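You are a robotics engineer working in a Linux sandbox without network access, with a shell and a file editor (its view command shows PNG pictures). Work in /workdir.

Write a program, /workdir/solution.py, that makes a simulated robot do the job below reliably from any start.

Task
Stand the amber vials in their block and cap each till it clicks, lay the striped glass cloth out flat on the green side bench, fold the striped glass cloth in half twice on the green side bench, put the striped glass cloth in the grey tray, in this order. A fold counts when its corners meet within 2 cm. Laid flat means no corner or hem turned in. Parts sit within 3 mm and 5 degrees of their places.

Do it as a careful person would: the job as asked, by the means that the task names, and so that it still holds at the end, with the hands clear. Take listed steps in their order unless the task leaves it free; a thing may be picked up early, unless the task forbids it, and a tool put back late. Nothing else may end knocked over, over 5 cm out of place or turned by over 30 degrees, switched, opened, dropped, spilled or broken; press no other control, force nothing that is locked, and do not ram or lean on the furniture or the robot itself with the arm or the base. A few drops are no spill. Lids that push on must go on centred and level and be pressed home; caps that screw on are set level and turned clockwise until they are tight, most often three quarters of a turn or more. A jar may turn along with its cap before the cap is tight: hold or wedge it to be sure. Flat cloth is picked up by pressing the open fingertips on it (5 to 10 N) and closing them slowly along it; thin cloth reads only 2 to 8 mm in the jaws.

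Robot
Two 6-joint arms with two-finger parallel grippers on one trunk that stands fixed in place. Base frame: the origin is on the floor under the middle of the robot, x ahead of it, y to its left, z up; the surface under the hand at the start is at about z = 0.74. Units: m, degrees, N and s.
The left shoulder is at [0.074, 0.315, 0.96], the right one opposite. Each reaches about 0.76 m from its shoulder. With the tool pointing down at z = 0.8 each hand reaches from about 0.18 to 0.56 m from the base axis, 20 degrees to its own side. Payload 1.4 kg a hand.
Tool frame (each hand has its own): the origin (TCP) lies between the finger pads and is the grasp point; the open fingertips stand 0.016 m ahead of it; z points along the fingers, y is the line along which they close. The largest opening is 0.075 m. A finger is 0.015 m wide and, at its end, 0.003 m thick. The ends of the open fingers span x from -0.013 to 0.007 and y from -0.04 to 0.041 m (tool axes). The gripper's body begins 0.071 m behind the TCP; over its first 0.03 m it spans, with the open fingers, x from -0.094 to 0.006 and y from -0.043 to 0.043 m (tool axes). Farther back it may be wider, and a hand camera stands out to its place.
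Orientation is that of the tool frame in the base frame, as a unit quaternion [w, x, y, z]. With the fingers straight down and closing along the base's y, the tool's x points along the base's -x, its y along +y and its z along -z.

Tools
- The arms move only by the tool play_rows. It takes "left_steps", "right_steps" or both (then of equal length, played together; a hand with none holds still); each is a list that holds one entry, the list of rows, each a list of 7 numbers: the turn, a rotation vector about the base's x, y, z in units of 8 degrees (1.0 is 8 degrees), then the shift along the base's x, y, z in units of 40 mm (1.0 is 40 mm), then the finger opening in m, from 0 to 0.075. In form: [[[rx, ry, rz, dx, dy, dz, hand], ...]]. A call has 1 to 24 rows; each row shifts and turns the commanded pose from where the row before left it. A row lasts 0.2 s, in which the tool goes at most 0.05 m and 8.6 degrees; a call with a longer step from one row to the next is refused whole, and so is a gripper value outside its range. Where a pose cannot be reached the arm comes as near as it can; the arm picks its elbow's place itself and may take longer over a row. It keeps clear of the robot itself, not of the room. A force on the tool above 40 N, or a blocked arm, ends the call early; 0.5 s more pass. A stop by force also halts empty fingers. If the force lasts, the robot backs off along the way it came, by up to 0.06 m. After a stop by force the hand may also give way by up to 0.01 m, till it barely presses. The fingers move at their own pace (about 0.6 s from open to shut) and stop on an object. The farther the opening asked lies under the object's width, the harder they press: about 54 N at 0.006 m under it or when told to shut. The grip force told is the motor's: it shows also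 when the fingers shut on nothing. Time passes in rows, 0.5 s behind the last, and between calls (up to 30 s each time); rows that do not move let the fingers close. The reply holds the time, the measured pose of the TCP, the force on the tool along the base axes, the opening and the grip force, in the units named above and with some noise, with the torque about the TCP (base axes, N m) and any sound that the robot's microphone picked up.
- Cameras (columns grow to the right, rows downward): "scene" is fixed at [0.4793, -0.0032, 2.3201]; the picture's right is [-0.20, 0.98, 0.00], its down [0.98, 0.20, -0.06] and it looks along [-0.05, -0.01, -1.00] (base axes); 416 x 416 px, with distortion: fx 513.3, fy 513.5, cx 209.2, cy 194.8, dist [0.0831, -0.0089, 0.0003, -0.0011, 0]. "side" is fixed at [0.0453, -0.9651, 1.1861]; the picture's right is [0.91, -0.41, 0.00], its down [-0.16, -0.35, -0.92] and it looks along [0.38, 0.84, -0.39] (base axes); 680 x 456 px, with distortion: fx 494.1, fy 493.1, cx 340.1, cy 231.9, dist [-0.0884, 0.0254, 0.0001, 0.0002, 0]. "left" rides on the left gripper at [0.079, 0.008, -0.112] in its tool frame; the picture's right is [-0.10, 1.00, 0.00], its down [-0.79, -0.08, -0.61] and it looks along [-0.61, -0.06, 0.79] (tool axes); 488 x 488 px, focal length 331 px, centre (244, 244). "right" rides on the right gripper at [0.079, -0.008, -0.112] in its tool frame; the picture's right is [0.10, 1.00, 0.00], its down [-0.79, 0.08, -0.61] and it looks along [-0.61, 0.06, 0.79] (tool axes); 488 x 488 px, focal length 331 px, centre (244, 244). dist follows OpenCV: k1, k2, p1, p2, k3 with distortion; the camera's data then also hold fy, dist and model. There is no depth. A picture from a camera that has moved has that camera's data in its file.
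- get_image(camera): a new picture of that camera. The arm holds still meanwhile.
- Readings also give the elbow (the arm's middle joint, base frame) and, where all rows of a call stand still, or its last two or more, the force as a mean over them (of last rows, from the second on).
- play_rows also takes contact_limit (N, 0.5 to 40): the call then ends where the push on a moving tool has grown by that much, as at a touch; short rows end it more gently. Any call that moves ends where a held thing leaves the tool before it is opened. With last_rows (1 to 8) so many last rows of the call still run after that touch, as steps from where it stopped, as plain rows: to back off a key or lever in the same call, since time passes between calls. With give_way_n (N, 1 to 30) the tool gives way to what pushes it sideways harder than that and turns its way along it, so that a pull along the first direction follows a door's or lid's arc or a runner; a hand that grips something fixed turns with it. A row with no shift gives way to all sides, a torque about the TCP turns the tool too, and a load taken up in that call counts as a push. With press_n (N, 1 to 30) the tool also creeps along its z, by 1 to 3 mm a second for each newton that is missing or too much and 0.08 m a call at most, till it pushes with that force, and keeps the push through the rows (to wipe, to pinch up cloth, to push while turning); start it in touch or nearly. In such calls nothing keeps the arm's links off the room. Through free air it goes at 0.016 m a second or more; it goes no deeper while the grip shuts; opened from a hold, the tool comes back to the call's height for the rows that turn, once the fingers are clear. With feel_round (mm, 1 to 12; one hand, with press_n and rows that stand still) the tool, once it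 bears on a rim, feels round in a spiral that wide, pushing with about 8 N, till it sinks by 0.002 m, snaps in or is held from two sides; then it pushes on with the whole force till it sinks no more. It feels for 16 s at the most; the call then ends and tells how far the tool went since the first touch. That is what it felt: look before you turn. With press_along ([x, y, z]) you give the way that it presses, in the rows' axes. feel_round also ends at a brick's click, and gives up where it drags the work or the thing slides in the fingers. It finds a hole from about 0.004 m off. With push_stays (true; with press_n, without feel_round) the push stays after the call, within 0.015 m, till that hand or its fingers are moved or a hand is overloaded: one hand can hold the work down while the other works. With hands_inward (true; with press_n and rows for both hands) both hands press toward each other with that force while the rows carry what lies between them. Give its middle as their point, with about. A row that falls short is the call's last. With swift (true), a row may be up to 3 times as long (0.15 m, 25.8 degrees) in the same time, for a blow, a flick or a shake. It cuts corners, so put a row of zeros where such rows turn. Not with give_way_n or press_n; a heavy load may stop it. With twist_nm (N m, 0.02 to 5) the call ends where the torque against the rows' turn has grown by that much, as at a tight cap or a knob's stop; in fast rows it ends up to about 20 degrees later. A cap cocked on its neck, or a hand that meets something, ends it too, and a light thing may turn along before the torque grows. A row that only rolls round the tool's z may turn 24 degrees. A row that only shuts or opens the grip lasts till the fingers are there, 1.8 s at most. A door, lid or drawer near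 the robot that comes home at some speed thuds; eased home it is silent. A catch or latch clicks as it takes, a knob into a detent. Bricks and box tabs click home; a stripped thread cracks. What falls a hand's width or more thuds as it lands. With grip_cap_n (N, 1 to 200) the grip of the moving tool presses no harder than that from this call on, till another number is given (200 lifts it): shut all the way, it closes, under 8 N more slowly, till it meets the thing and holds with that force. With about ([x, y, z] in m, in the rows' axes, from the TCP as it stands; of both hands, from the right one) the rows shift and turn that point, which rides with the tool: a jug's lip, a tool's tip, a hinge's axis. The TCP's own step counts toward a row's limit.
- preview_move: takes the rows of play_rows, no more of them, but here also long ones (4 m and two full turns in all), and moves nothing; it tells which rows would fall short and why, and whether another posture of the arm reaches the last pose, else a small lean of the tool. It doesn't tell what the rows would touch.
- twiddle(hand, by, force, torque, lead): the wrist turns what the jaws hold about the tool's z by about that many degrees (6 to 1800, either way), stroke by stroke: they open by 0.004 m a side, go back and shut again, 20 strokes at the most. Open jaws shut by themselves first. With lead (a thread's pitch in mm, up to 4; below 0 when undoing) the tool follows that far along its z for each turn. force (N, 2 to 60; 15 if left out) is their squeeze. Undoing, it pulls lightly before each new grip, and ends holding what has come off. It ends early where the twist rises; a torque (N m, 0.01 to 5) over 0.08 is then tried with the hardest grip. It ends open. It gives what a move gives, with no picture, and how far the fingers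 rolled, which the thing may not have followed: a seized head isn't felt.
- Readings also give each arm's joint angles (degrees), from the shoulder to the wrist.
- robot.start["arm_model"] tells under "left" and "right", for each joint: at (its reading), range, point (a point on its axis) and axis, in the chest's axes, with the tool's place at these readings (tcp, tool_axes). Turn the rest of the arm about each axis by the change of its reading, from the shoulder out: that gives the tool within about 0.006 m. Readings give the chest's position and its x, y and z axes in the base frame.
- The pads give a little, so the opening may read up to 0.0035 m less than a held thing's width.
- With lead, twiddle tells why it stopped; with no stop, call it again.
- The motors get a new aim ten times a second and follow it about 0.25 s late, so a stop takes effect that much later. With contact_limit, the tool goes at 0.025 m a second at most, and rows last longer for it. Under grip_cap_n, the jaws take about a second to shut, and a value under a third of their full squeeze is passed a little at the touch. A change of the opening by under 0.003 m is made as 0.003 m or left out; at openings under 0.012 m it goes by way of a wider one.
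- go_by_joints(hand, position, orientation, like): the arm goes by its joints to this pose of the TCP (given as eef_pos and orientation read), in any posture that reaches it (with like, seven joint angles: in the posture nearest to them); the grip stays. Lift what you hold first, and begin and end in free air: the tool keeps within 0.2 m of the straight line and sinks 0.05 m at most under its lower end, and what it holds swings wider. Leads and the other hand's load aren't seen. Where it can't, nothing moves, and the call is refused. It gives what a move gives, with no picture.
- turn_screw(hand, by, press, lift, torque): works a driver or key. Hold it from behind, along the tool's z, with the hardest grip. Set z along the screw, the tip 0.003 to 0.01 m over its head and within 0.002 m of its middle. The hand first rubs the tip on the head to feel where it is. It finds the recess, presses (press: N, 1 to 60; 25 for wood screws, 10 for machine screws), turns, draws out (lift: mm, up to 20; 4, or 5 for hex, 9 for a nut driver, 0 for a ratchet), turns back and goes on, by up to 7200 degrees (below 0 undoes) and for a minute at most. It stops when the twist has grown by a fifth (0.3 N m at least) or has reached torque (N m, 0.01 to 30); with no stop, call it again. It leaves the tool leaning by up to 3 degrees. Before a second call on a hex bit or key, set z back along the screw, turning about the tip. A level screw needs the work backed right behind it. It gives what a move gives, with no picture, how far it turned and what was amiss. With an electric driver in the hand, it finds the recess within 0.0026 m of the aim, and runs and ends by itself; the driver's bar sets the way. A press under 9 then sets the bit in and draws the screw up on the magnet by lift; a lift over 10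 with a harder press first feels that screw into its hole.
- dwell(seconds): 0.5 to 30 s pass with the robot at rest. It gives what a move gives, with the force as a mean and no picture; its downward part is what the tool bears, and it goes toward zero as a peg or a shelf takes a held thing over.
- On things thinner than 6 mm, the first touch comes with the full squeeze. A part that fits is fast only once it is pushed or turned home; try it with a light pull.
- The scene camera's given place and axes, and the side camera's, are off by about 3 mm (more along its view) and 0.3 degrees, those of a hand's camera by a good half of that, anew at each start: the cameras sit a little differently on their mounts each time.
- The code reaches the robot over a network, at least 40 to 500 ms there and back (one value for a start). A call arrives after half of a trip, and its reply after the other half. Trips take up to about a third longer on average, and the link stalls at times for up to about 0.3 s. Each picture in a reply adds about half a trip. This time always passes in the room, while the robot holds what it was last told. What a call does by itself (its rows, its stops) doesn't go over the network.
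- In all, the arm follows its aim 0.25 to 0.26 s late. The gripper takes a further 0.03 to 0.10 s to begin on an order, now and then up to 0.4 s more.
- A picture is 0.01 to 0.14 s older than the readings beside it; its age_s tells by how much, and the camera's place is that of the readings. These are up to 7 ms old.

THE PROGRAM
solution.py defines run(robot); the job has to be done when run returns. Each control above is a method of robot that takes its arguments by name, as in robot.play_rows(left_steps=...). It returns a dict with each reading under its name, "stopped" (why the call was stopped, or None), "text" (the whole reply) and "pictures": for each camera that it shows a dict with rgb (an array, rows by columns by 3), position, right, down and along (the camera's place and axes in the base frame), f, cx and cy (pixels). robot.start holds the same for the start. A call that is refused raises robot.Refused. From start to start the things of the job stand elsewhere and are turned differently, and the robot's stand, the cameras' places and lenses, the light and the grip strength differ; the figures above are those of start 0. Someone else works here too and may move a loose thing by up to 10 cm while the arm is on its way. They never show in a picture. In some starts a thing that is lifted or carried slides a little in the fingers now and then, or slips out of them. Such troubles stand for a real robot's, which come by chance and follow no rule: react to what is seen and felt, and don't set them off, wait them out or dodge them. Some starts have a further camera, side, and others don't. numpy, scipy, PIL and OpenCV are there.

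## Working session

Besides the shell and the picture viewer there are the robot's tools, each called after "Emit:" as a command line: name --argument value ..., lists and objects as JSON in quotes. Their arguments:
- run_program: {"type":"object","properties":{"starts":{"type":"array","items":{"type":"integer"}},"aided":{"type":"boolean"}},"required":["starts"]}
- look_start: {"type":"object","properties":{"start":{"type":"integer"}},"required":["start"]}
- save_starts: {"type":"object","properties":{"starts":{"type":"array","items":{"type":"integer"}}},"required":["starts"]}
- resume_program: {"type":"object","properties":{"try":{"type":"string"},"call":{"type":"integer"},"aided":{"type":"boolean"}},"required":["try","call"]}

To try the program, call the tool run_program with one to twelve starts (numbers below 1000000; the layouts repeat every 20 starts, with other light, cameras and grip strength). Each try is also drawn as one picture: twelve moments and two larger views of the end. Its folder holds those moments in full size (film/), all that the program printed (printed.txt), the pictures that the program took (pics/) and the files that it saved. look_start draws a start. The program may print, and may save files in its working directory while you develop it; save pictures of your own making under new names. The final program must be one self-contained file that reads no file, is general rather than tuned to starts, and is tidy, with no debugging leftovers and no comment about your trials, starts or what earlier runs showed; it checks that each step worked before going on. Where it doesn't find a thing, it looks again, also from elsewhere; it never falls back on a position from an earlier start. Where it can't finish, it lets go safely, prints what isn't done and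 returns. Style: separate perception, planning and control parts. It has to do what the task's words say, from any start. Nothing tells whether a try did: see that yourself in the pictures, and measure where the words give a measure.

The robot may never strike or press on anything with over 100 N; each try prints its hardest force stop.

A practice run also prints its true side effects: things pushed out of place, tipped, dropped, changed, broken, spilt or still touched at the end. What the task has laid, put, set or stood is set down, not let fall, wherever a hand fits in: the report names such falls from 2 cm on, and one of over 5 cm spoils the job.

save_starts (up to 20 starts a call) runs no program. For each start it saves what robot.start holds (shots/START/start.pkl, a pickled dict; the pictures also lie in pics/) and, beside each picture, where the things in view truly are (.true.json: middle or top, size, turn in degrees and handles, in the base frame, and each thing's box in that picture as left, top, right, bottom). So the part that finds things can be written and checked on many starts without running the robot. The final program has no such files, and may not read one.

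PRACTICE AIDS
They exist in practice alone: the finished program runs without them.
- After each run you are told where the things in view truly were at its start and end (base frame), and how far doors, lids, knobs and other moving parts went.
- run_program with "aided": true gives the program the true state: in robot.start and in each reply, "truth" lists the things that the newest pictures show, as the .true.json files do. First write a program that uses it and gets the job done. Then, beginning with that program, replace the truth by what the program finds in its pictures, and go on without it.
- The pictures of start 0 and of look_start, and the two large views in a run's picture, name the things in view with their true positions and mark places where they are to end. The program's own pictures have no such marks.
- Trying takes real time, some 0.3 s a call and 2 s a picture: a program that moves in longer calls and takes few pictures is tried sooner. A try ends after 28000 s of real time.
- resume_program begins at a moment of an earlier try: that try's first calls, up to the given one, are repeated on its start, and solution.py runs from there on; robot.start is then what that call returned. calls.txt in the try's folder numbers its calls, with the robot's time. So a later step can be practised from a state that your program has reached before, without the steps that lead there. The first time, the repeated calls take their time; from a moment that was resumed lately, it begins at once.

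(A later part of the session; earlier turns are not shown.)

```bash
cd /workdir; cat src/b_ucloth.py; cat src/d_ctrl.py
```

```text
# =====================================================================================================
# Perception: the cloth
# =====================================================================================================

CLOTH_LENGTH, CLOTH_WIDTH, STRIPE_WIDTH, STRIPE_PITCH = 0.474, 0.336, 0.009, 0.056
VIAL_TOP = BLOCK_TOP + 0.04


def heap_posts(views, survey):
    """The crumpled cloth as posts: the largest patch where no picture shows the bare bench or a landmark."""
    near, y = survey.bench.pose[0], survey.block.pose[1]
    plan = Plan((near + 0.01, y - 0.7), (near + BENCH_DEPTH - 0.01, y + 0.1), 0.008)
    levels = np.array([greenness(view, plan.pixels(view, BENCH_Z + 0.004)) for view in views])
    mask = np.any(levels < 0.4, axis=0) & ~np.any(levels > 0.6, axis=0)
    mask &= ~survey.block.covers(plan.xy, BLOCK_SIZE, 0.015) & ~survey.tray.covers(plan.xy, TRAY_SIZE, 0.02)
    depth = ndimage.distance_transform_edt(largest(ndimage.binary_opening(mask, iterations=2))) * plan.cell
    return [(*plan.xy[i, j], 0.004, BENCH_Z + min(1.2 * depth[i, j], 0.07)) for i, j in np.argwhere(depth > 0)
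            if depth[i, j] < 0.02 or i % 2 == j % 2 == 0]


def shows_cloth(view, in_tray):
    """Per pixel, 1 on the cloth and 0 on the green bench and on dark things; the tray differs by its cool colour."""
    levels = [1 - view.green / view.bench_green, view.light - view.bench_light + 1.7]
    return np.clip(np.min(levels + [(view.red + view.amber + 0.05) / 0.1] * in_tray, axis=0), 0, 1)


def prism(points, top):
    return np.array([at_height(point, z) for point in points for z in (BENCH_Z, top)])


def hide_vials(view, block):
    for centre in block.placed(hole_centres()):
        view.hide(prism(circle(CAP.radius, 8)[0] + centre, VIAL_TOP), 2)


class ClothMap:
    """The cloth seen from above, pieced together from pictures. If strict, any one picture can rule a place out."""

    def __init__(self, views, survey, strict=False, in_tray=False):
        near, block, tray, self.survey = survey.bench.pose[0], survey.block, survey.tray, survey
        plan = self.plan = Plan((near + 0.002, max(survey.ends[0], -0.8)), (near + BENCH_DEPTH - 0.01, min(survey.ends[1], 0.8)), 0.002)
        z, weights, layers = BENCH_Z + (0.008 if in_tray else 0.002), [], []
        for view in map(copy.copy, views):
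            view.clear = view.clear.copy()
            hide_vials(view, block)
            view.hide(prism(block.placed(rectangle(BLOCK_SIZE, 0, 1.0, 0)[0]), BLOCK_TOP), 2)
            if not in_tray:
                view.hide(prism(tray.placed(rectangle(TRAY_SIZE, 0, 1.0, 0.008)[0]), TRAY_TOP), 2)
            inside = cv2.distanceTransform(np.pad(view.clear, 1).astype(np.uint8), cv2.DIST_L2, 3)[1:-1, 1:-1]
            images = np.dstack([inside, shows_cloth(view, in_tray), view.red]).astype(np.float32)
            seen = cv2.remap(images, plan.pixels(view, z).astype(np.float32), None, cv2.INTER_LINEAR)
            height, spread = view.position[2] - z, np.sum((plan.xy - view.position[:2]) ** 2, axis=-1)
            weights.append(np.clip(seen[..., 0] / 15 - 0.07, 0, 1) ** 2 * height ** 6 / (height ** 2 + spread) ** 5)
            layers.append(np.moveaxis(seen[..., 1:], -1, 0))
        weights, layers = np.array(weights), np.array(layers)
        self.known = weights.max(axis=0) > 0
        self.cover, self.red = np.sum(weights[:, None] * layers, axis=0) / np.maximum(weights.sum(axis=0), 1e-12)
        if strict:
            self.cover = np.where(weights > 0, layers[:, 0], 1).min(axis=0) * self.known
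        solid = ndimage.binary_dilation(ndimage.binary_erosion(self.cover > 0.5, iterations=3), iterations=10)
        labels, count = ndimage.label(ndimage.binary_opening(solid & (self.cover > 0.5)))
        striped = np.bincount(labels[self.red > 0.25], minlength=count + 2)[1:]
        self.mask = ndimage.binary_fill_holes(labels == striped.argmax() + 1) & (striped.max() > 60)
        self.cells = np.pad(plan.xy[self.mask], ((0, 0), (0, 1)), constant_values=BENCH_Z)
        self.area = len(self.cells) * plan.cell ** 2 / (CLOTH_LENGTH * CLOTH_WIDTH)
        rims = cv2.findContours(self.mask.astype(np.uint8), cv2.RETR_EXTERNAL, cv2.CHAIN_APPROX_NONE)[0]
        self.outline = np.array([plan.point(index[::-1]) for rim in rims for index in rim[:, 0]]).reshape(-1, 3)

    def at(self, layer, points):
        return ndimage.map_coordinates(layer.astype(np.float32), self.plan.index(points).T, order=1)

    def found(self):
        return self.area > 0.03

    def unseen_rim(self):
        """The points of the outline beyond which the pictures show nothing."""
        rim, survey = self.outline, self.survey
        beside = survey.tray.covers(rim, TRAY_SIZE, 0.02) | survey.block.covers(rim, BLOCK_SIZE, 0.025)
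        return rim[(self.at(ndimage.binary_dilation(~self.known, iterations=2), rim) > 0.5) & ~beside]

    def inward(self, point, radius=0.05):
        """The direction from a point of the outline into the cloth."""
        return unit(self.cells[np.linalg.norm(self.cells - point, axis=1) < radius].mean(axis=0) - point)

    @cached_property
    def tips(self):
        """The places where the outline turns sharply outward or touches its hull."""
        rim = self.outline
        back, on = (unit_rows(np.roll(rim, shift, axis=0) - rim) for shift in (11, -11))
        hollow = self.at(self.mask, rim + 0.008 * unit_rows(back + on)) < 0.5
        sharpness = np.sum(back * on, axis=1) - 2 * hollow + np.linspace(0, 1e-6, len(rim))
        numbers = list(np.nonzero((sharpness > -0.7) & (sharpness == ndimage.maximum_filter1d(sharpness, 25, mode="wrap")))[0])
        for point in cv2.approxPolyDP(cv2.convexHull(rim[:, :2].astype(np.float32)), 0.008, True)[:, 0]:
            distances = np.linalg.norm(rim[:, :2] - point, axis=1)
            numbers += [distances.argmin()] * bool(distances[numbers].min(initial=1.0) > 0.03)
        return [Tip(self, number) for number in numbers]

    @cached_property
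    def stripes(self):
        """The points that lie on stripes, and the stripes' bearings there."""
        slope = np.gradient(ndimage.gaussian_filter(np.clip(self.red, 0, 0.6), 1.0))
        doubled = ndimage.gaussian_filter((slope[0] + 1j * slope[1]) ** 2, 2.5)
        on = self.mask & (self.red > 0.25)
        return self.cells[on[self.mask]], np.degrees(np.angle(-doubled[on])) / 2

    def shows_hem(self, start, end, inward):
        """How much of the strip along this line has only stripes that run along it, as beside a long edge on top."""
        (points, bearings), length = self.stripes, norm(end - start)
        share, depth = (points - start) @ (end - start) / length ** 2, (points - start) @ inward
        parallel, strip = np.abs(wrap(2 * (bearings - bearing(end - start)))) < 50, (depth > -0.015) & (depth < 0.08)
        one_stripe = STRIPE_WIDTH * 0.14 * length / self.plan.cell ** 2
        good, bad = (np.histogram(share[strip & which], 6, (0.08, 0.92))[0] / one_stripe for which in (parallel, ~parallel))
        return np.mean((good > 0.45) & (bad < np.maximum(0.35, 0.6 * good))) - 0.5 * bad.mean()

    def span(self, point, way, reach=0.35):
        """How far back and how far on the line through a point of the cloth stays on it."""
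        steps = np.arange(-reach, reach, 0.0005)
        cover = np.where(ndimage.binary_erosion(self.mask, iterations=2), 1, self.cover)
        return steps[np.nonzero(largest(self.at(cover, point + steps[:, None] * way) > 0.5) | (np.abs(steps) < 0.0004))[0][[0, -1]]]


class Tip:
    """A place where the outline sticks out, and how well it matches a corner of the cloth that lies open."""

    def __init__(self, seen, number):
        rim = np.roll(seen.outline, -number, axis=0)
        self.point, self.inward, self.match = rim[0], seen.inward(rim[0]), 0.0
        self.long = self.short = self.red_hem = None
        legs = [part[:np.argmax(far > 0.055)][4:] for part in (rim, rim[::-1]) for far in [np.linalg.norm(part - rim[0], axis=1)]]
        if min(map(len, legs)) < 8:
            return
        middles = [leg.mean(axis=0) for leg in legs]
        ways = [unit(np.linalg.svd(leg - middle)[2][0]) for leg, middle in zip(legs, middles)]
        ways = [way * np.sign(way @ (middle - rim[0])) for way, middle in zip(ways, middles)]
        skew = abs(np.degrees(np.arcsin(np.clip(ways[0] @ ways[1], -1, 1))))
        if skew > 35 or unit(ways[0] + ways[1]) @ self.inward < 0.5:
            return
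        vertex = middles[0] + ways[0] * np.linalg.lstsq(np.column_stack([ways[0], -ways[1]]), middles[1] - middles[0], rcond=None)[0][0]
        crooked = max(np.std(np.cross(leg, way)[:, 2]) for leg, way in zip(legs, ways))
        u, v = (grid.reshape(-1, 1) for grid in np.meshgrid(np.arange(0.006, 0.056, 0.004), np.arange(0.002, 0.072, 0.002)))
        fits = []
        for long, red_hem, shift in np.ndindex(2, 2, 3):
            first = (STRIPE_PITCH - STRIPE_WIDTH / 2, STRIPE_WIDTH / 2)[red_hem] + 0.003 * (shift - 1)
            stripes = np.exp(-(((v[:, 0] - first + STRIPE_PITCH / 2) % STRIPE_PITCH - STRIPE_PITCH / 2) / 0.005) ** 2) * (red_hem | (v[:, 0] > 0.02))
            red = np.clip(seen.at(seen.red, vertex + u * ways[long] + v * ways[1 - long]), 0.1, 0.5)
            fits.append((np.corrcoef(stripes, red + 1e-9 * u[:, 0])[0, 1], long, red_hem))
        likeness, long, red_hem = max(fits)
        self.long, self.short, self.red_hem = ways[long], ways[1 - long], bool(red_hem)
        self.match = likeness - max(skew - 10, 0) / 100 - 100 * max(crooked - 0.0012, 0) - 25 * max(norm(vertex - rim[0]) - 0.005, 0)
        if self.is_corner():
            self.inward = unit(self.long + self.short)

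    def is_corner(self):
        return self.match > 0.55


class Quad:
    """The cloth's outline as four corners: near left, near right, far right and far left."""

    def __init__(self, seen):
        self.seen, rim = seen, seen.outline
        points, bearings = seen.stripes
        turn = np.degrees(np.angle(np.exp(4j * np.radians(bearings)).sum())) / 4
        self.ahead, self.left = direction(turn), direction(turn + 90)
        self.stripes_across = np.mean(np.abs(wrap(2 * (bearings - turn))) > 90) > 0.5
        numbers = [int(np.argmax(rim @ direction(turn + angle))) for angle in (135, 225, 315, 45)]
        self.corners = rim[numbers]
        self.centre = self.corners.mean(axis=0)
        self.sides = np.linalg.norm(np.roll(self.corners, -1, axis=0) - self.corners, axis=1)
        self.size = np.ptp(rim @ self.ahead), np.ptp(rim @ self.left)
        self.matches = np.array([max((tip.match for tip in seen.tips if norm(tip.point - corner) < 0.015), default=0.0)
                                 for corner in self.corners])
        chords = self.corners[:, :2].astype(np.float32)
        offsets = np.array([-cv2.pointPolygonTest(chords, (float(x), float(y)), True) for x, y, _ in rim])
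        self.bulge, self.dent = offsets.max(), -offsets.min()

    def crease_line(self):
        """Where the line that halves the cloth lengthwise meets the left and the right hem."""
        places = np.linspace(*self.seen.span(self.centre, self.left), 24)[1:-1]
        spans = np.array([self.seen.span(self.centre + place * self.left, self.ahead) for place in places])
        widths = spans[:, 1] - spans[:, 0]
        weights = np.exp(-(np.minimum(widths - np.percentile(widths, 75), 0) / 0.006) ** 2)
        system = np.vstack([np.column_stack([weights, weights * places]), (0, 0.08)])
        offset, slope = np.linalg.lstsq(system, np.r_[weights * spans.mean(axis=1), 0], rcond=None)[0]
        centre, way = self.centre + offset * self.ahead, unit(self.left + slope * self.ahead)
        return dict(zip(HANDS, centre + self.seen.span(centre, way)[::-1, None] * way))

    def end(self, side, share=0.5):
        """A point on the left (1) or right (-1) end, this share of the way from its far to its near corner, and the way inward."""
        near, far = self.corners[[0, 3] if side > 0 else [1, 2]]
        inward = unit(np.cross(near - far, UP)) * -side
        point = far + share * (near - far)
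        along = np.linspace(-0.02, 0.02, 5)[:, None] * unit(near - far)
        return point + (0.03 + np.median([self.seen.span(p + 0.03 * inward, inward)[0] for p in point + along])) * inward, inward

    def is_open(self):
        """Whether most of the cloth lies open, its long side from left to right."""
        return self.seen.area > 0.85 and self.stripes_across

    def is_flat(self):
        short = np.abs(self.sides - np.tile((CLOTH_LENGTH, CLOTH_WIDTH), 2)) / np.tile((0.025, 0.02), 2)
        return self.seen.area > 0.94 and short.max() < 1 and self.matches.min() > 0.55 and self.bulge < 0.015 and self.dent < 0.02

    def is_folded(self, times):
        """Whether the outline is that of the cloth folded in half so many times, with its corners together."""
        depth, width = CLOTH_WIDTH / 2, CLOTH_LENGTH / times
        excess = self.sides - np.tile((width, depth), 2)
        return self.stripes_across and -0.035 < excess.min() and excess.max() < 0.025 and self.bulge < 0.025


# =====================================================================================================
# Control
# =====================================================================================================

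ROW_SHIFT, ROW_TURN, ROW_TIME, ROWS_PER_CALL = 0.04, 8.0, 0.2, 24
JOINT_STIFFNESS = vec(80, 80, 80, 10, 10, 10)


class Trouble(Exception):
    """A step that did not work."""


class Friction:
    """How far an arm's joints trail their command: by an offset, and by a lag against the way each last moved."""

    def __init__(self):
        self.state = np.column_stack([np.zeros(6), np.radians([0.18, 0.8, 0.55, 0.4, 0.35, 0.3])])
        self.doubt = np.tile(np.diag(np.radians([0.3, 0.1]) ** 2), (6, 1, 1))
        self.side = np.zeros(6)

    def commands(self, at, command, path):
        """Joint commands with which joints that stand at these angles follow the path."""
        commands = []
        for wanted in path:
            moving = np.abs(wanted - at) > np.radians(0.06)
            self.side, at = np.where(moving, np.sign(wanted - at), self.side), np.where(moving, wanted, at)
            command = np.where(moving, wanted + self.state[:, 0] + self.side * self.state[:, 1], command)
            commands.append(command)
        return commands

    def blur(self, degrees):
        self.doubt[:, 0, 0] += np.radians(degrees) ** 2

    def learn(self, trail):
        for j in np.nonzero(self.side)[0]:
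            slope = vec(1, self.side[j])
            gain = self.doubt[j] @ slope / (slope @ self.doubt[j] @ slope + np.radians(0.18) ** 2)
            self.state[j] += gain * (trail[j] - slope @ self.state[j])
            self.doubt[j] += np.diag(np.radians([0.04, 0.01]) ** 2) - np.outer(gain, slope @ self.doubt[j])


class Arms:
    """Moves the two hands. All poses are true ones; the arm models turn them into the robot's own."""

    def __init__(self, robot):
        self.robot, self.reading, self.heard = robot, robot.start, ""
        self.model = {h: ArmModel(robot.start, h) for h in HANDS}
        self.friction = {h: Friction() for h in HANDS}
        self.told = {h: self.read(h) for h in HANDS}
        self.goal = {h: self.pose(h) for h in HANDS}
        self.jaws = {h: OPEN for h in HANDS}

    def read(self, hand):
        w, x, y, z = self.reading[hand + "_orientation"]
        return np.array(self.reading[hand + "_eef_pos"], float), Rotation.from_quat([x, y, z, w]).as_matrix()

    def joints(self, hand):
        return self.model[hand].solve(*self.read(hand))[0]

    def pose(self, hand):
        return self.model[hand].pose(self.joints(hand))

    def opening(self, hand):
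        return float(self.reading[hand + "_opening"])

    def force(self, hand):
        return np.array(self.reading.get(hand + "_mean force", self.reading[hand + "_force"]), float)

    def picture(self, camera, **options):
        picture = self.robot.get_image(camera=camera)["pictures"][camera]
        return HandView(picture, self.model[camera], self.opening(camera), **options) if camera in HANDS else View(picture)

    def send(self, tracks, **options):
        """Plays one commanded (position, axes, opening) per row and hand. Tells why it stopped, if it did."""
        rows, paths = {h: [] for h in tracks}, {h: [self.told[h]] for h in tracks}
        for row in zip(*tracks.values()):
            steps = {h: (rotvec(R @ paths[h][-1][1].T), p - paths[h][-1][0]) for h, (p, R, _) in zip(tracks, row)}
            longest = max(max(np.degrees(norm(turn)) / 8.5, norm(shift) / 0.049) for turn, shift in steps.values())
            parts = int(longest) + 1
            for (hand, (turn, shift)), (_, _, jaws) in list(zip(steps.items(), row)) * parts:
                values = *np.degrees(turn) / parts / ROW_TURN, *shift / parts / ROW_SHIFT, np.clip(jaws, 0, OPEN)
                rows[hand].append([round(float(v), 6) for v in values])
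                paths[hand].append((paths[hand][-1][0] + shift / parts, rot(turn / parts) @ paths[hand][-1][1]))
        count, self.heard = len(next(iter(rows.values()))), ""
        size = int(np.ceil(count / np.ceil(count / ROWS_PER_CALL)))
        for first in range(0, count, size):
            self.reading = self.robot.play_rows(**{h + "_steps": [rows[h][first:first + size]] for h in rows}, **options)
            self.heard += self.reading["text"]
            for hand in rows:
                self.jaws[hand], self.told[hand] = rows[hand][first:first + size][-1][6], paths[hand][first:first + size + 1][-1]
            stopped = self.reading["stopped"] or next((key for key in self.reading if "out of reach" in key), None)
            if stopped:
                self.relax(*rows)
                return stopped
        return None

    def relax(self, *hands):
        """Makes the pose that a hand has got to its command and its goal, so that it no longer presses or pulls."""
        for hand in hands:
            at, self.told[hand] = self.reading, self.read(hand)
            try:
                self.reading = self.robot.go_by_joints(hand=hand, position=at[hand + "_eef_pos"],
                                                       orientation=at[hand + "_orientation"], like=at[hand + "_joint angles"])
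            except self.robot.Refused:
                self.friction[hand].blur(1.0)
            self.goal[hand], self.friction[hand].side = self.pose(hand), np.zeros(6)

    def follow(self, tracks, **options):
        """Leads the hands along true (position, axes, opening) rows, allowing for the joints' friction."""
        commanded = {}
        for hand, track in tracks.items():
            model, path = self.model[hand], [self.model[hand].joints(p, R) for p, R, _ in track]
            commands = self.friction[hand].commands(self.joints(hand), model.solve(*self.told[hand])[0], path)
            commanded[hand] = [(*model.forward(q), row[2]) for q, row in zip(commands, track)]
            self.friction[hand].blur(0.1 * min(norm(path[-1] - self.joints(hand)), 1.0))
            self.goal[hand] = track[-1][:2]
        return self.send(commanded, **options)

    def through(self, stations, speed=0.2, **options):
        """Moves through stations, each {hand: (position, axes[, opening])}; the hands arrive together."""
        return self.follow(plan_rows(self.model, self.goal, self.jaws, stations, speed), **options)

    def move(self, hand, p, R=None, jaws=None, **options):
        R = self.goal[hand][1] if R is None else R
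        return self.through([{hand: (p, R, self.jaws[hand] if jaws is None else jaws)}], **options)

    def shift(self, hand, by, **options):
        return self.move(hand, self.goal[hand][0] + by, **options)

    def hold(self, jaws, rows=1, **options):
        """Keeps the commands and sets the {hand: opening}."""
        return self.send({h: [(*self.told[h], jaws[h])] * rows for h in jaws}, **options)

    def settle(self, *hands, within=0.001, tries=2):
        """Brings hands that are in free air closer to their goals."""
        for attempt in range(tries + 1):
            tracks = {}
            for hand in hands:
                self.friction[hand].learn(self.model[hand].solve(*self.told[hand])[0] - self.joints(hand))
                (p, R), (goal, axes) = self.pose(hand), self.goal[hand]
                if norm(p - goal) > within or norm(rotvec(R @ axes.T)) > 12 * within:
                    tracks[hand] = [(goal, axes, self.jaws[hand])]
            if not tracks or attempt == tries or self.follow(tracks):
                return

    def lead(self, hand, force):
        """By how much the joints' commands must lead the joints for this force at the TCP."""
        points, axes, tcp, _ = self.model[hand].chain(self.joints(hand))
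        return np.cross(axes, tcp - points) @ force / JOINT_STIFFNESS

    def push(self, forces, rows=4):
        """Adds {hand: force} to what the hands exert."""
        tracks = {}
        for hand, force in forces.items():
            model, lead = self.model[hand], self.lead(hand, force)
            told = model.solve(*self.told[hand])[0]
            tracks[hand] = [(*model.forward(told + lead * min(k / rows, 1)), self.jaws[hand]) for k in range(1, rows + 2)]
        return self.send(tracks)

    def feel_down(self, hand, newtons):
        """Presses what is held down and feels round until it sinks."""
        if not self.hold({hand: self.jaws[hand]}, rows=2, press_n=newtons, press_along=[0, 0, -1], feel_round=5):
            self.relax(hand)
```

```bash
cd /workdir; cat dev/x_log.py dev/e18.py; diff src_023/c_uplan.py src/c_uplan.py; diff src_023/d_ucloth.py src/d_ucloth.py; sed -n '/def fold_lengthwise/,/def let_go/p' src_023/e_ucloth.py; grep -n "folder\|OPT = " -A1 src_023/e_ucloth.py | head -80
```

```text
import pickle, time, json
np.set_printoptions(precision=4, suppress=True, linewidth=160)
_LOG=open('note.txt','w')
def note(*a):
    print(*a,file=_LOG); _LOG.flush()
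class Log:
    def __init__(s,robot):
        s.r=robot; s.Refused=robot.Refused; s.start=robot.start; s.log=[('start',{},s.slim(robot.start))]; s.n=0; s.truth=robot.start.get('truth'); s.t0=time.time()
    def slim(s,r):
        r=dict(r); r['pictures']={c:{k:v for k,v in p.items() if k!='rgb'} for c,p in r.get('pictures',{}).items()}; return r
    def __getattr__(s,n):
        def f(**k):
            t=time.time()
            r=getattr(s.r,n)(**k); r['real']=time.time()-t; s.log.append((n,k,s.slim(r))); s.n+=1
            if r.get('truth'): s.truth=r['truth']
            ex={a:b for a,b in r.items() if not (a.startswith(('left_','right_','chest','stopped in')) or 'allow a turn' in a or a in('text','t','truth','pictures','real','taken')) and b is not None}
            if ex: note('   #%d t=%s %s'%(s.n,r.get('t'),n),ex)
            return r
        return f
    def save(s):
        pickle.dump(s.log,open('log.pkl','wb')); note('real time',time.time()-s.t0)
    def thing(s,name): return [t for t in s.truth if name in t['name']]
_DBG=[]; _R=[]
def dbg(view,things,name,mark=None):
    im=view.rgb[:,:,::-1].copy(); im[view.clear==0]=im[view.clear==0]*0.7+(40,0,0); k=2
    im=cv2.resize(im,None,fx=k,fy=k,interpolation=cv2.INTER_CUBIC); px=[]
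    for K,f,a in things: px+=list(view.project(f+K.outline(view.position-f-0.5*K.height*a,a)[0]))
    if mark is not None: px+=list(view.project(mark.outline(view)[1]))
    for q in px: cv2.circle(im,tuple(int(round(v)) for v in np.clip((q+0.5)*k-0.5,-99,1999)),1,(0,255,255),-1)
    cv2.imwrite('d%03d_%s.png'%(_R[0].n,name),im[60:620,200:760])
def truth_near(p):
    t=[t for t in (_R[0].truth or []) if 'centre' in t]
    if not t: return ''
    t=sorted(t,key=lambda t:norm(np.array(t['centre'])-p))[:2]
    return [(a['name'][:7],np.round((np.array(a['centre'])-p)*1e3).astype(int).tolist()[:2],a.get('foot_top_z'),a.get('tilt')) for a in t if norm((np.array(a['centre'])-p)[:2])<0.02]
def run(robot):
    R=Log(robot); _R.append(R)
    try: go(R)
    except Exception:
        import traceback; note(traceback.format_exc()); print(traceback.format_exc()[-300:])
    finally: R.save()
def cloth_truth():
    c=_R[0].thing('cloth') if _R[0].truth else []
    return (np.array(c[0]['own_corners']),c[0]) if c else (None,None)
def tell(tag):
    C,c=cloth_truth()
    if C is None: return note('T',tag,'#',_R[0].n)
    d=lambda i,j:int(norm(C[i]-C[j])*1e3)
    note('T',tag,'#',_R[0].n,'t',_R[0].log[-1][2].get('t'),str(np.round(C*1e3).astype(int).tolist()).replace(' ',''),c['lies_open'],'top',c['top_z'],'d01,32,03,12,02,13',d(0,1),d(3,2),d(0,3),d(1,2),d(0,2),d(1,3))
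def truth(tag,cam='side'):
    R=_R[0]
    if not R.truth: return
    if cam is None: R.get_image(camera='scene'); return tell(tag)
    for k in {cam,'side'}:
        if k in R.start['pictures']: cv2.imwrite('s%03d_%s_%s.png'%(R.n,tag.split()[0],k),R.get_image(camera=k)['pictures'][k]['rgb'][:,:,::-1])
    if 'side' not in R.start['pictures']: R.get_image(camera='scene')
    tell(tag)
_LAST={}
def mosaic(views,plan,z=.742):
    ws=[];ims=[]
    for v in views:
        px=plan.pixels(v,z).astype(np.float32); ins=cv2.remap(cv2.distanceTransform(np.pad(v.clear,1).astype(np.uint8),cv2.DIST_L2,3)[1:-1,1:-1],px,None,cv2.INTER_LINEAR)
        h=v.position[2]-z; sp=np.sum((plan.xy-v.position[:2])**2,-1); ws.append((np.clip(ins/15-.07,0,1)**2*h**6/(h*h+sp)**5)**4+1e-20); ims.append(cv2.remap(v.rgb[:,:,::-1].copy(),px,None,cv2.INTER_CUBIC))
    ws=np.array(ws); return ((ws[...,None]*np.array(ims)).sum(0)/ws.sum(0)[...,None]).astype(np.uint8)
def show(m,tag,views):
    c=(m.outline.max(0)+m.outline.min(0))/2 if len(m.outline) else vec(.45,0,0); plan=Plan(c[:2]-(.25,.325),c[:2]+(.25,.325),.001); im=mosaic(views,plan)[:500,:650].copy()
    f=lambda p:tuple(np.clip(plan.index(p)[::-1],-99,1999).astype(int).tolist()); C,c=cloth_truth()
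    for k,p in enumerate([] if C is None else C): cv2.circle(im,f(p),9,(0,255,255) if k in(1,2) else (255,0,255),1)
    cv2.putText(im,'%d:%d %.2f'%(START,_R[0].n,m.area),(4,24),0,.8,(0,255,255),2)
    _LAST.update(im=im,f=f,name='m%04d.jpg'%_R[0].n); cv2.imwrite(_LAST['name'],im); tell(tag)
    S=m.survey; _LOOKS.append(dict(n=_R[0].n,ns=[v.n for v in views],C=C,tray=S.tray.pose.copy(),block=S.block.pose.copy(),open=c and c['lies_open'])); pickle.dump(_LOOKS,open('looks.pkl','wb'))
_LOOKS=[]
_picture=Arms.picture
def _numbered(s,*a,**k):
    v=_picture(s,*a,**k); v.n=_R[0].n; return v
Arms.picture=_numbered
def mark_places(places):
    for h,p in places.items(): cv2.line(_LAST['im'],*[_LAST['f'](p[:3]+k*.025*direction(p[3]+90)) for k in (1,-1)],(255,80,0),2)
    cv2.imwrite(_LAST['name'],_LAST['im'])
def tell_quad(q,edges=()):
    note('Q %.2f'%q.seen.area,np.round(q.sides*1e3),np.round(q.matches,2),'%.0f %.0f'%(q.bulge*1e3,q.dent*1e3),'flat' if q.is_flat() else '')
def vary(*a): pass
import os
START=int(os.getcwd().split('start')[-1].split('_')[0]) if 'start' in os.getcwd() else 0
def closed(*a): pass
import traceback
RNG=np.random.default_rng(START)
class Late(Exception): pass
def now(): return [l[2]['t'] for l in _R[0].log if l[2].get('t') is not None][-1]
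PASSES=[0]
def vary(tag,g):
    PASSES[0]+=tag=='edge'
    if now()>LIMIT or (PASSES[0]>4 and LASTQ[0].is_open()): raise Late()
    note('V',tag,dict(side=int(g.side),merit=round(float(g.merit),1),m=[round(float(t.match),2) for t in g.tips.values()]))
LASTQ=[None]; _tq=tell_quad
def tell_quad(q): LASTQ[0]=q; _tq(q)
LIMIT=900
def roughly(q,times):
    e=np.array(q.size)-(CLOTH_WIDTH/2,CLOTH_LENGTH/times); return q.stripes_across and -.05<e.min() and e.max()<.06
def go(R):
    W=Workplace(R); W.calibrate(); K=(START//20)
    OPT['cap']=(12.,25.,12.,200.)[K%4]; note('CAP',OPT['cap'])
    C=ClothWork(W)
    try: C.make_room()
    except Trouble as e: note('TROUBLE room',e)
    note('ROOM',C.centre,W.survey.tray.pose,W.survey.block.pose,now())
    def step(name,f,q,same,keys,tries=3):
        for attempt in range(tries):
            OPT.update({k:float(RNG.choice(v)) for k,v in keys.items()}); note(name,{k:OPT[k] for k in keys})
            try: f(q); ok=True
            except Trouble as e: note('TROUBLE',e); C.let_go(); ok=False
            q=Quad(C.look()); tell_quad(q)
            if not same(q): break
        return q
    def partial(q):
        place=C.lift_middle(q,.10); C.tips.carry({'right':shifted(place,.02*UP)},speed=.1); C.tips.smooth_out(['right'],OPT['wide2'])
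    def again(q):
        C.lift_packet(q); C.lay_packet(.225,0,OPT['lean3'])
    F2=dict(share=[.5,.62],press=[8,16],wide2=[.075,.075,.062],lean2=[22])
    SC=dict(roll=[42,56],under=[.008,.016],stay=[0,1],lean3=[25])
    seen=C.look(); cycle=K
    while now()<LIMIT:
        PASSES[0]=0; cycle+=1
        try: q=C.spread(seen,[])
        except (Late,Trouble) as e:
            note('TROUBLE spread',e); q=Quad(C.look())
            if not q.is_open(): break
        q=step('FOLD 1',C.fold_lengthwise,q,Quad.is_open,dict(lean1=[22]))
        note('  folded',q.is_folded(1))
        for n in range(3*(cycle%3!=0)):
            if not roughly(q,1): break
            q=step('PART',partial,q,None or (lambda q:False),F2)
            if q.size[1]>.3 and q.size[1]<.466: q=step('DRAW',C.draw_out,q,lambda q:.3<q.size[1]<.45,{},2)
        if roughly(q,1):
            q=step('FOLD 2',C.fold_across,q,lambda q:roughly(q,1),F2)
            note('  folded',q.is_folded(2))
            for n in range(3):
                if roughly(q,2): q=step('AGAIN',again,q,lambda q:False,SC)
            if roughly(q,2):
                q=step('STOW',C.stow,q,lambda q:roughly(q,2) and not W.survey.tray.covers(q.centre,TRAY_SIZE,0),SC)
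                truth('stowed')
                if now()>LIMIT-200: break
        seen=q.seen
    try: C.tray.put_back(); C.tips.park('right'); C.block.put_back()
    except Trouble as e: note('TROUBLE back',e)
    C.tips.park(*HANDS); truth('end')
107,108c107,108
< class Nip:
<     """A grip on all layers at an edge: one fingertip pins them, and the other sweeps the edge up against it."""
---
> class Scoop:
>     """A flat grip on a crease: the hand lies on its side, and the lower fingertip goes under the crease's bulge."""
110,123c110,115
<     def __init__(self, model, edge, inward, thickness, wide):
<         self.wide, self.depth, self.inward = wide, wide - OPT["margin"], inward
<         heading = nearest_heading(model, edge, bearing(inward) + 90)
<         self.sense = np.sign(inward @ direction(heading + 90))
<         middle = edge + (self.depth - wide / 2) * inward + thickness / 2 * UP
<         roll = self.sense * np.degrees(np.arcsin(thickness / wide))
<         places = [bench_place(model, point, heading, roll=roll) for point in (middle, middle + wide / 2 * inward)]
<         self.place = None if any(place is None for place in places) else vec(*middle, *max(places, key=lambda place: place[4])[3:])
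< 
< 
< def plan_turnover(start, end, lean):
<     """Places for carrying an end of the cloth over onto the other end, the fingers coming to point back at the crease."""
<     return [start + share * (end - start) + (0, 0, height, 0, 0, share * lean)
<             for share, height in zip((0.25, 0.5, 0.75, 0.92, 1), np.r_[OPT["apex"] * vec(0.63, 1, 0.67), 0.042, 0.011])]
---
>     def __init__(self, model, edge, inward):
>         self.wide, self.inward = OPT["scoop_wide"], inward
>         heading, roll = bearing(inward) - 90, OPT["roll"]
>         half = (self.wide / 2 + 0.003) * tool_axes(heading, 0, roll)[:, 1]
>         self.place = bench_place(model, edge + OPT["under"] * inward + half, heading, 0.0, roll)
>         self.drift = -OPT["stay"] * half
85,86c85,87
<         parts = np.r_[np.linspace(0, 1, int(abs(last - first) / 0.007) + 2)[1:], 1, 1]
<         if arms.send({h: [(arms.told[h][0] + s * drift[h], arms.told[h][1], first + s * (last - first)) for s in parts] for h in places}):
---
>         parts = np.r_[np.linspace(0, 1, int(abs(last - first) / 0.007) + 2)[1:], 1, 1, 1, 1]
>         if arms.send({h: [(arms.told[h][0] + s * drift[h], arms.told[h][1], first + s * (last - first)) for s in parts] for h in places},
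>                      grip_cap_n=max(OPT["cap"], 1.4 * newtons)):
100,104c101,133
<     def nip(self, hand, nip):
<         if nip.place is None:
<             raise Trouble("the cloth's edge is out of reach")
<         self.park(other(hand))
<         self.pinch({hand: nip.place}, nip.wide, OPT["press"], (nip.wide / 2 + 0.005) * nip.inward)
---
>     def scoop(self, hand, scoop):
>         """Slides one fingertip along the bench under a crease, and shuts the other on it."""
>         arms, place, wide = self.arms, scoop.place, scoop.wide
>         if place is None:
>             raise Trouble("the cloth's crease is out of reach")
>         before = {hand: shifted(place, -0.028 * scoop.inward)}
>         self.hover(before, wide)
>         self.through([self.over(before, 0.001)], 0.04)
>         arms.push({hand: -3 * UP}, rows=2)
>         p, R = arms.told[hand]
>         track = [(p + s * 0.028 * scoop.inward, R, wide) for s in (0.25, 0.5, 0.75, 1, 1)]
>         track += [(track[-1][0] + s * scoop.drift, R, (1 - s) * wide) for s in (0.15, 0.3, 0.45, 0.6, 0.8, 1, 1, 1, 1)]
>         arms.send({hand: track[:5]})
>         note("  under", np.round((self.tip(hand) - place[:3]) * 1e3), np.round(place[3:]), arms.force(hand)); truth("under", hand)
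>         arms.send({hand: track[5:]}, grip_cap_n=OPT["cap"])
>         note("  shut", np.round((self.tip(hand) - place[:3]) * 1e3), arms.opening(hand))
>         self.through([self.over({hand: shifted(place, scoop.drift)}, 0.02)], 0.06)
>         self.angles[hand] = place[3:]
>         note("  lifted", arms.opening(hand))
>         if not self.holds(hand):
>             raise Trouble("the fingers did not catch the cloth")
> 
>     def draw_apart(self, places, by):
>         """Presses both hands' open fingertips on the cloth and draws them apart, each by so much."""
>         arms = self.arms
>         self.hover(places, 0.06)
>         self.through([self.over(places, -0.001)], 0.04)
>         arms.push({h: -5 * UP for h in places}, rows=2)
>         ways = {h: by * unit((places[h] - places[other(h)])[:3]) for h in places}
>         parts = np.r_[np.linspace(0, 1, int(by / 0.01) + 2)[1:], 1]
>         arms.send({h: [(arms.told[h][0] + s * ways[h], arms.told[h][1], 0.06) for s in parts] for h in places})
>         note("  drawn", by, [np.round((self.tip(h) - places[h][:3] - ways[h]) * 1e3) for h in places])
>         self.through([self.over({h: vec(*at_height(self.tip(h), BENCH_Z), *places[h][3:]) for h in places}, 0.02)], 0.06)
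    def fold_lengthwise(self, quad):
        """Lifts the cloth by the middles of its short hems and lays it down doubled, the crease toward the robot."""
        tips, ends, wide = self.tips, quad.crease_line(), OPT["wide1"]
        left = unit(ends["left"] - ends["right"])
        places = {h: bench_place(self.models[h], ends[h] - 0.02 * SIDE[h] * left, bearing(-SIDE[h] * left)) for h in HANDS}
        if any(place is None for place in places.values()):
            raise Trouble("the cloth's short hems are out of reach")
        mark_places(places); note("  midline", [np.round(ends[h][:2] * 1e3).tolist() for h in HANDS])
        tips.pinch(places, wide)
        hang, apart = (CLOTH_WIDTH - wide) / 2, norm((places["left"] - places["right"])[:3]) + 0.004
        crease = vec(max(self.edge + 0.03, 0.3), 0.1 * SIDE[self.folder], BENCH_Z)
        ends = self.pair(crease, apart, {h: -90 * SIDE[h] for h in HANDS}, PINCH_TILT)
        tips.carry({h: shifted(tips.place(h), (hang + 0.02) * UP) for h in HANDS}, speed=0.1)
        truth("turned", None)
        self.lay_pair(ends, -AHEAD, hang + 0.008, 0.12, OPT["lean1"])
        tips.release(*HANDS)

    def fold_across(self, quad):
        """Nips the end of the doubled cloth that is farther from the folding hand, and lays it on the other end."""
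        tips, hand, side = self.tips, self.folder, SIDE[self.folder]
        (edge, inward), (hem, back) = quad.end(-side, OPT["share"]), quad.end(side, OPT["share"])
        nip = Nip(self.models[hand], edge, inward, OPT["thick"], OPT["nip"])
        tips.nip(hand, nip)
        start = shifted(nip.place, nip.wide / 2 * inward)
        end = vec(*(hem + nip.depth * back), start[3] + wrap(bearing(-back) - bearing(inward)), start[4], 0)
        mark_places({0: nip.place, 1: end}); note("  nip", np.round(edge * 1e3), np.round(hem * 1e3), np.round(start, 3), np.round(end, 3))
        path = [{hand: place} for place in plan_turnover(start, end, -nip.sense * OPT["lean"])]
        tips.carry(*path[:2], speed=0.12)
        truth("turned", hand)
        tips.carry(*path[2:], speed=0.1)
        self.arms.settle(hand, within=0.002)
        truth("laid", hand); note("  at", np.round((tips.tip(hand) - end[:3]) * 1e3))
        if OPT["sweep"]:
            self.arms.send({hand: [(*self.arms.told[hand], opening) for opening in (0.008, 0.016)]})
            tips.through([{hand: moved(self.models[hand], self.arms.goal[hand], 0.004 * UP - (nip.depth + 0.005) * back)}], 0.06)
        tips.release(hand)

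    def stow(self, quad):
        """Nips the folded cloth by its last crease and draws it over the tray's rim into the tray."""
        tips, tray = self.tips, self.survey.tray
        self.tray.find()
        nip = Nip(self.models["right"], *quad.end(-SIDE[self.folder]), OPT["stow_thick"], OPT["stow_nip"])
        tips.nip("right", nip)
        mark_places({0: nip.place})
        heading, tilt = np.degrees(tray.pose[2]) - 90, nip.place[4]
        path = [vec(*tray.placed((-nip.sense * along, -0.008, BENCH_Z + height)), heading, tilt, nip.sense * roll)
                for along, height, roll in ((-0.2, 0.26, 0), (-0.2, 0.225, 0), (-0.09, 0.17, 0), (0, 0.09, 10), (0.12 - nip.depth, 0.022, 15))]
        tips.carry({"right": shifted(tips.place("right"), 0.08 * nip.inward + 0.24 * UP)}, {"right": path[0]}, speed=0.12)
        truth("carried", "right")
        tips.carry(*[{"right": place} for place in path[1:]], speed=0.1)
        truth("laid", "right")
        tips.release("right")

    def let_go(self):
7:OPT = dict(press=8.0, margin=0.01, nip=0.055, thick=0.003, share=0.5, lean=35, apex=0.15, sweep=0, stow_nip=0.06, stow_thick=0.007,
8-           lean1=22, wide1=0.05)
--
101:        self.folder = "right" if self.survey.ends[0] < -0.6 else "left"
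102:        self.centre = vec(max(self.edge + 0.025, 0.28) + CLOTH_WIDTH / 2, max(self.survey.ends[0] + 0.51, 0.04 * SIDE[self.folder]), BENCH_Z)
103-
--
111:        left, right = (0.48, self.centre[1] - 0.32) if self.folder == "left" else (self.centre[1] + 0.28, -0.385)
112-        self.tips.park("left")
--
271:        crease = vec(max(self.edge + 0.03, 0.3), 0.1 * SIDE[self.folder], BENCH_Z)
272-        ends = self.pair(crease, apart, {h: -90 * SIDE[h] for h in HANDS}, PINCH_TILT)
--
280:        tips, hand, side = self.tips, self.folder, SIDE[self.folder]
281-        (edge, inward), (hem, back) = quad.end(-side, OPT["share"]), quad.end(side, OPT["share"])
--
302:        nip = Nip(self.models["right"], *quad.end(-SIDE[self.folder]), OPT["stow_thick"], OPT["stow_nip"])
303-        tips.nip("right", nip)
```

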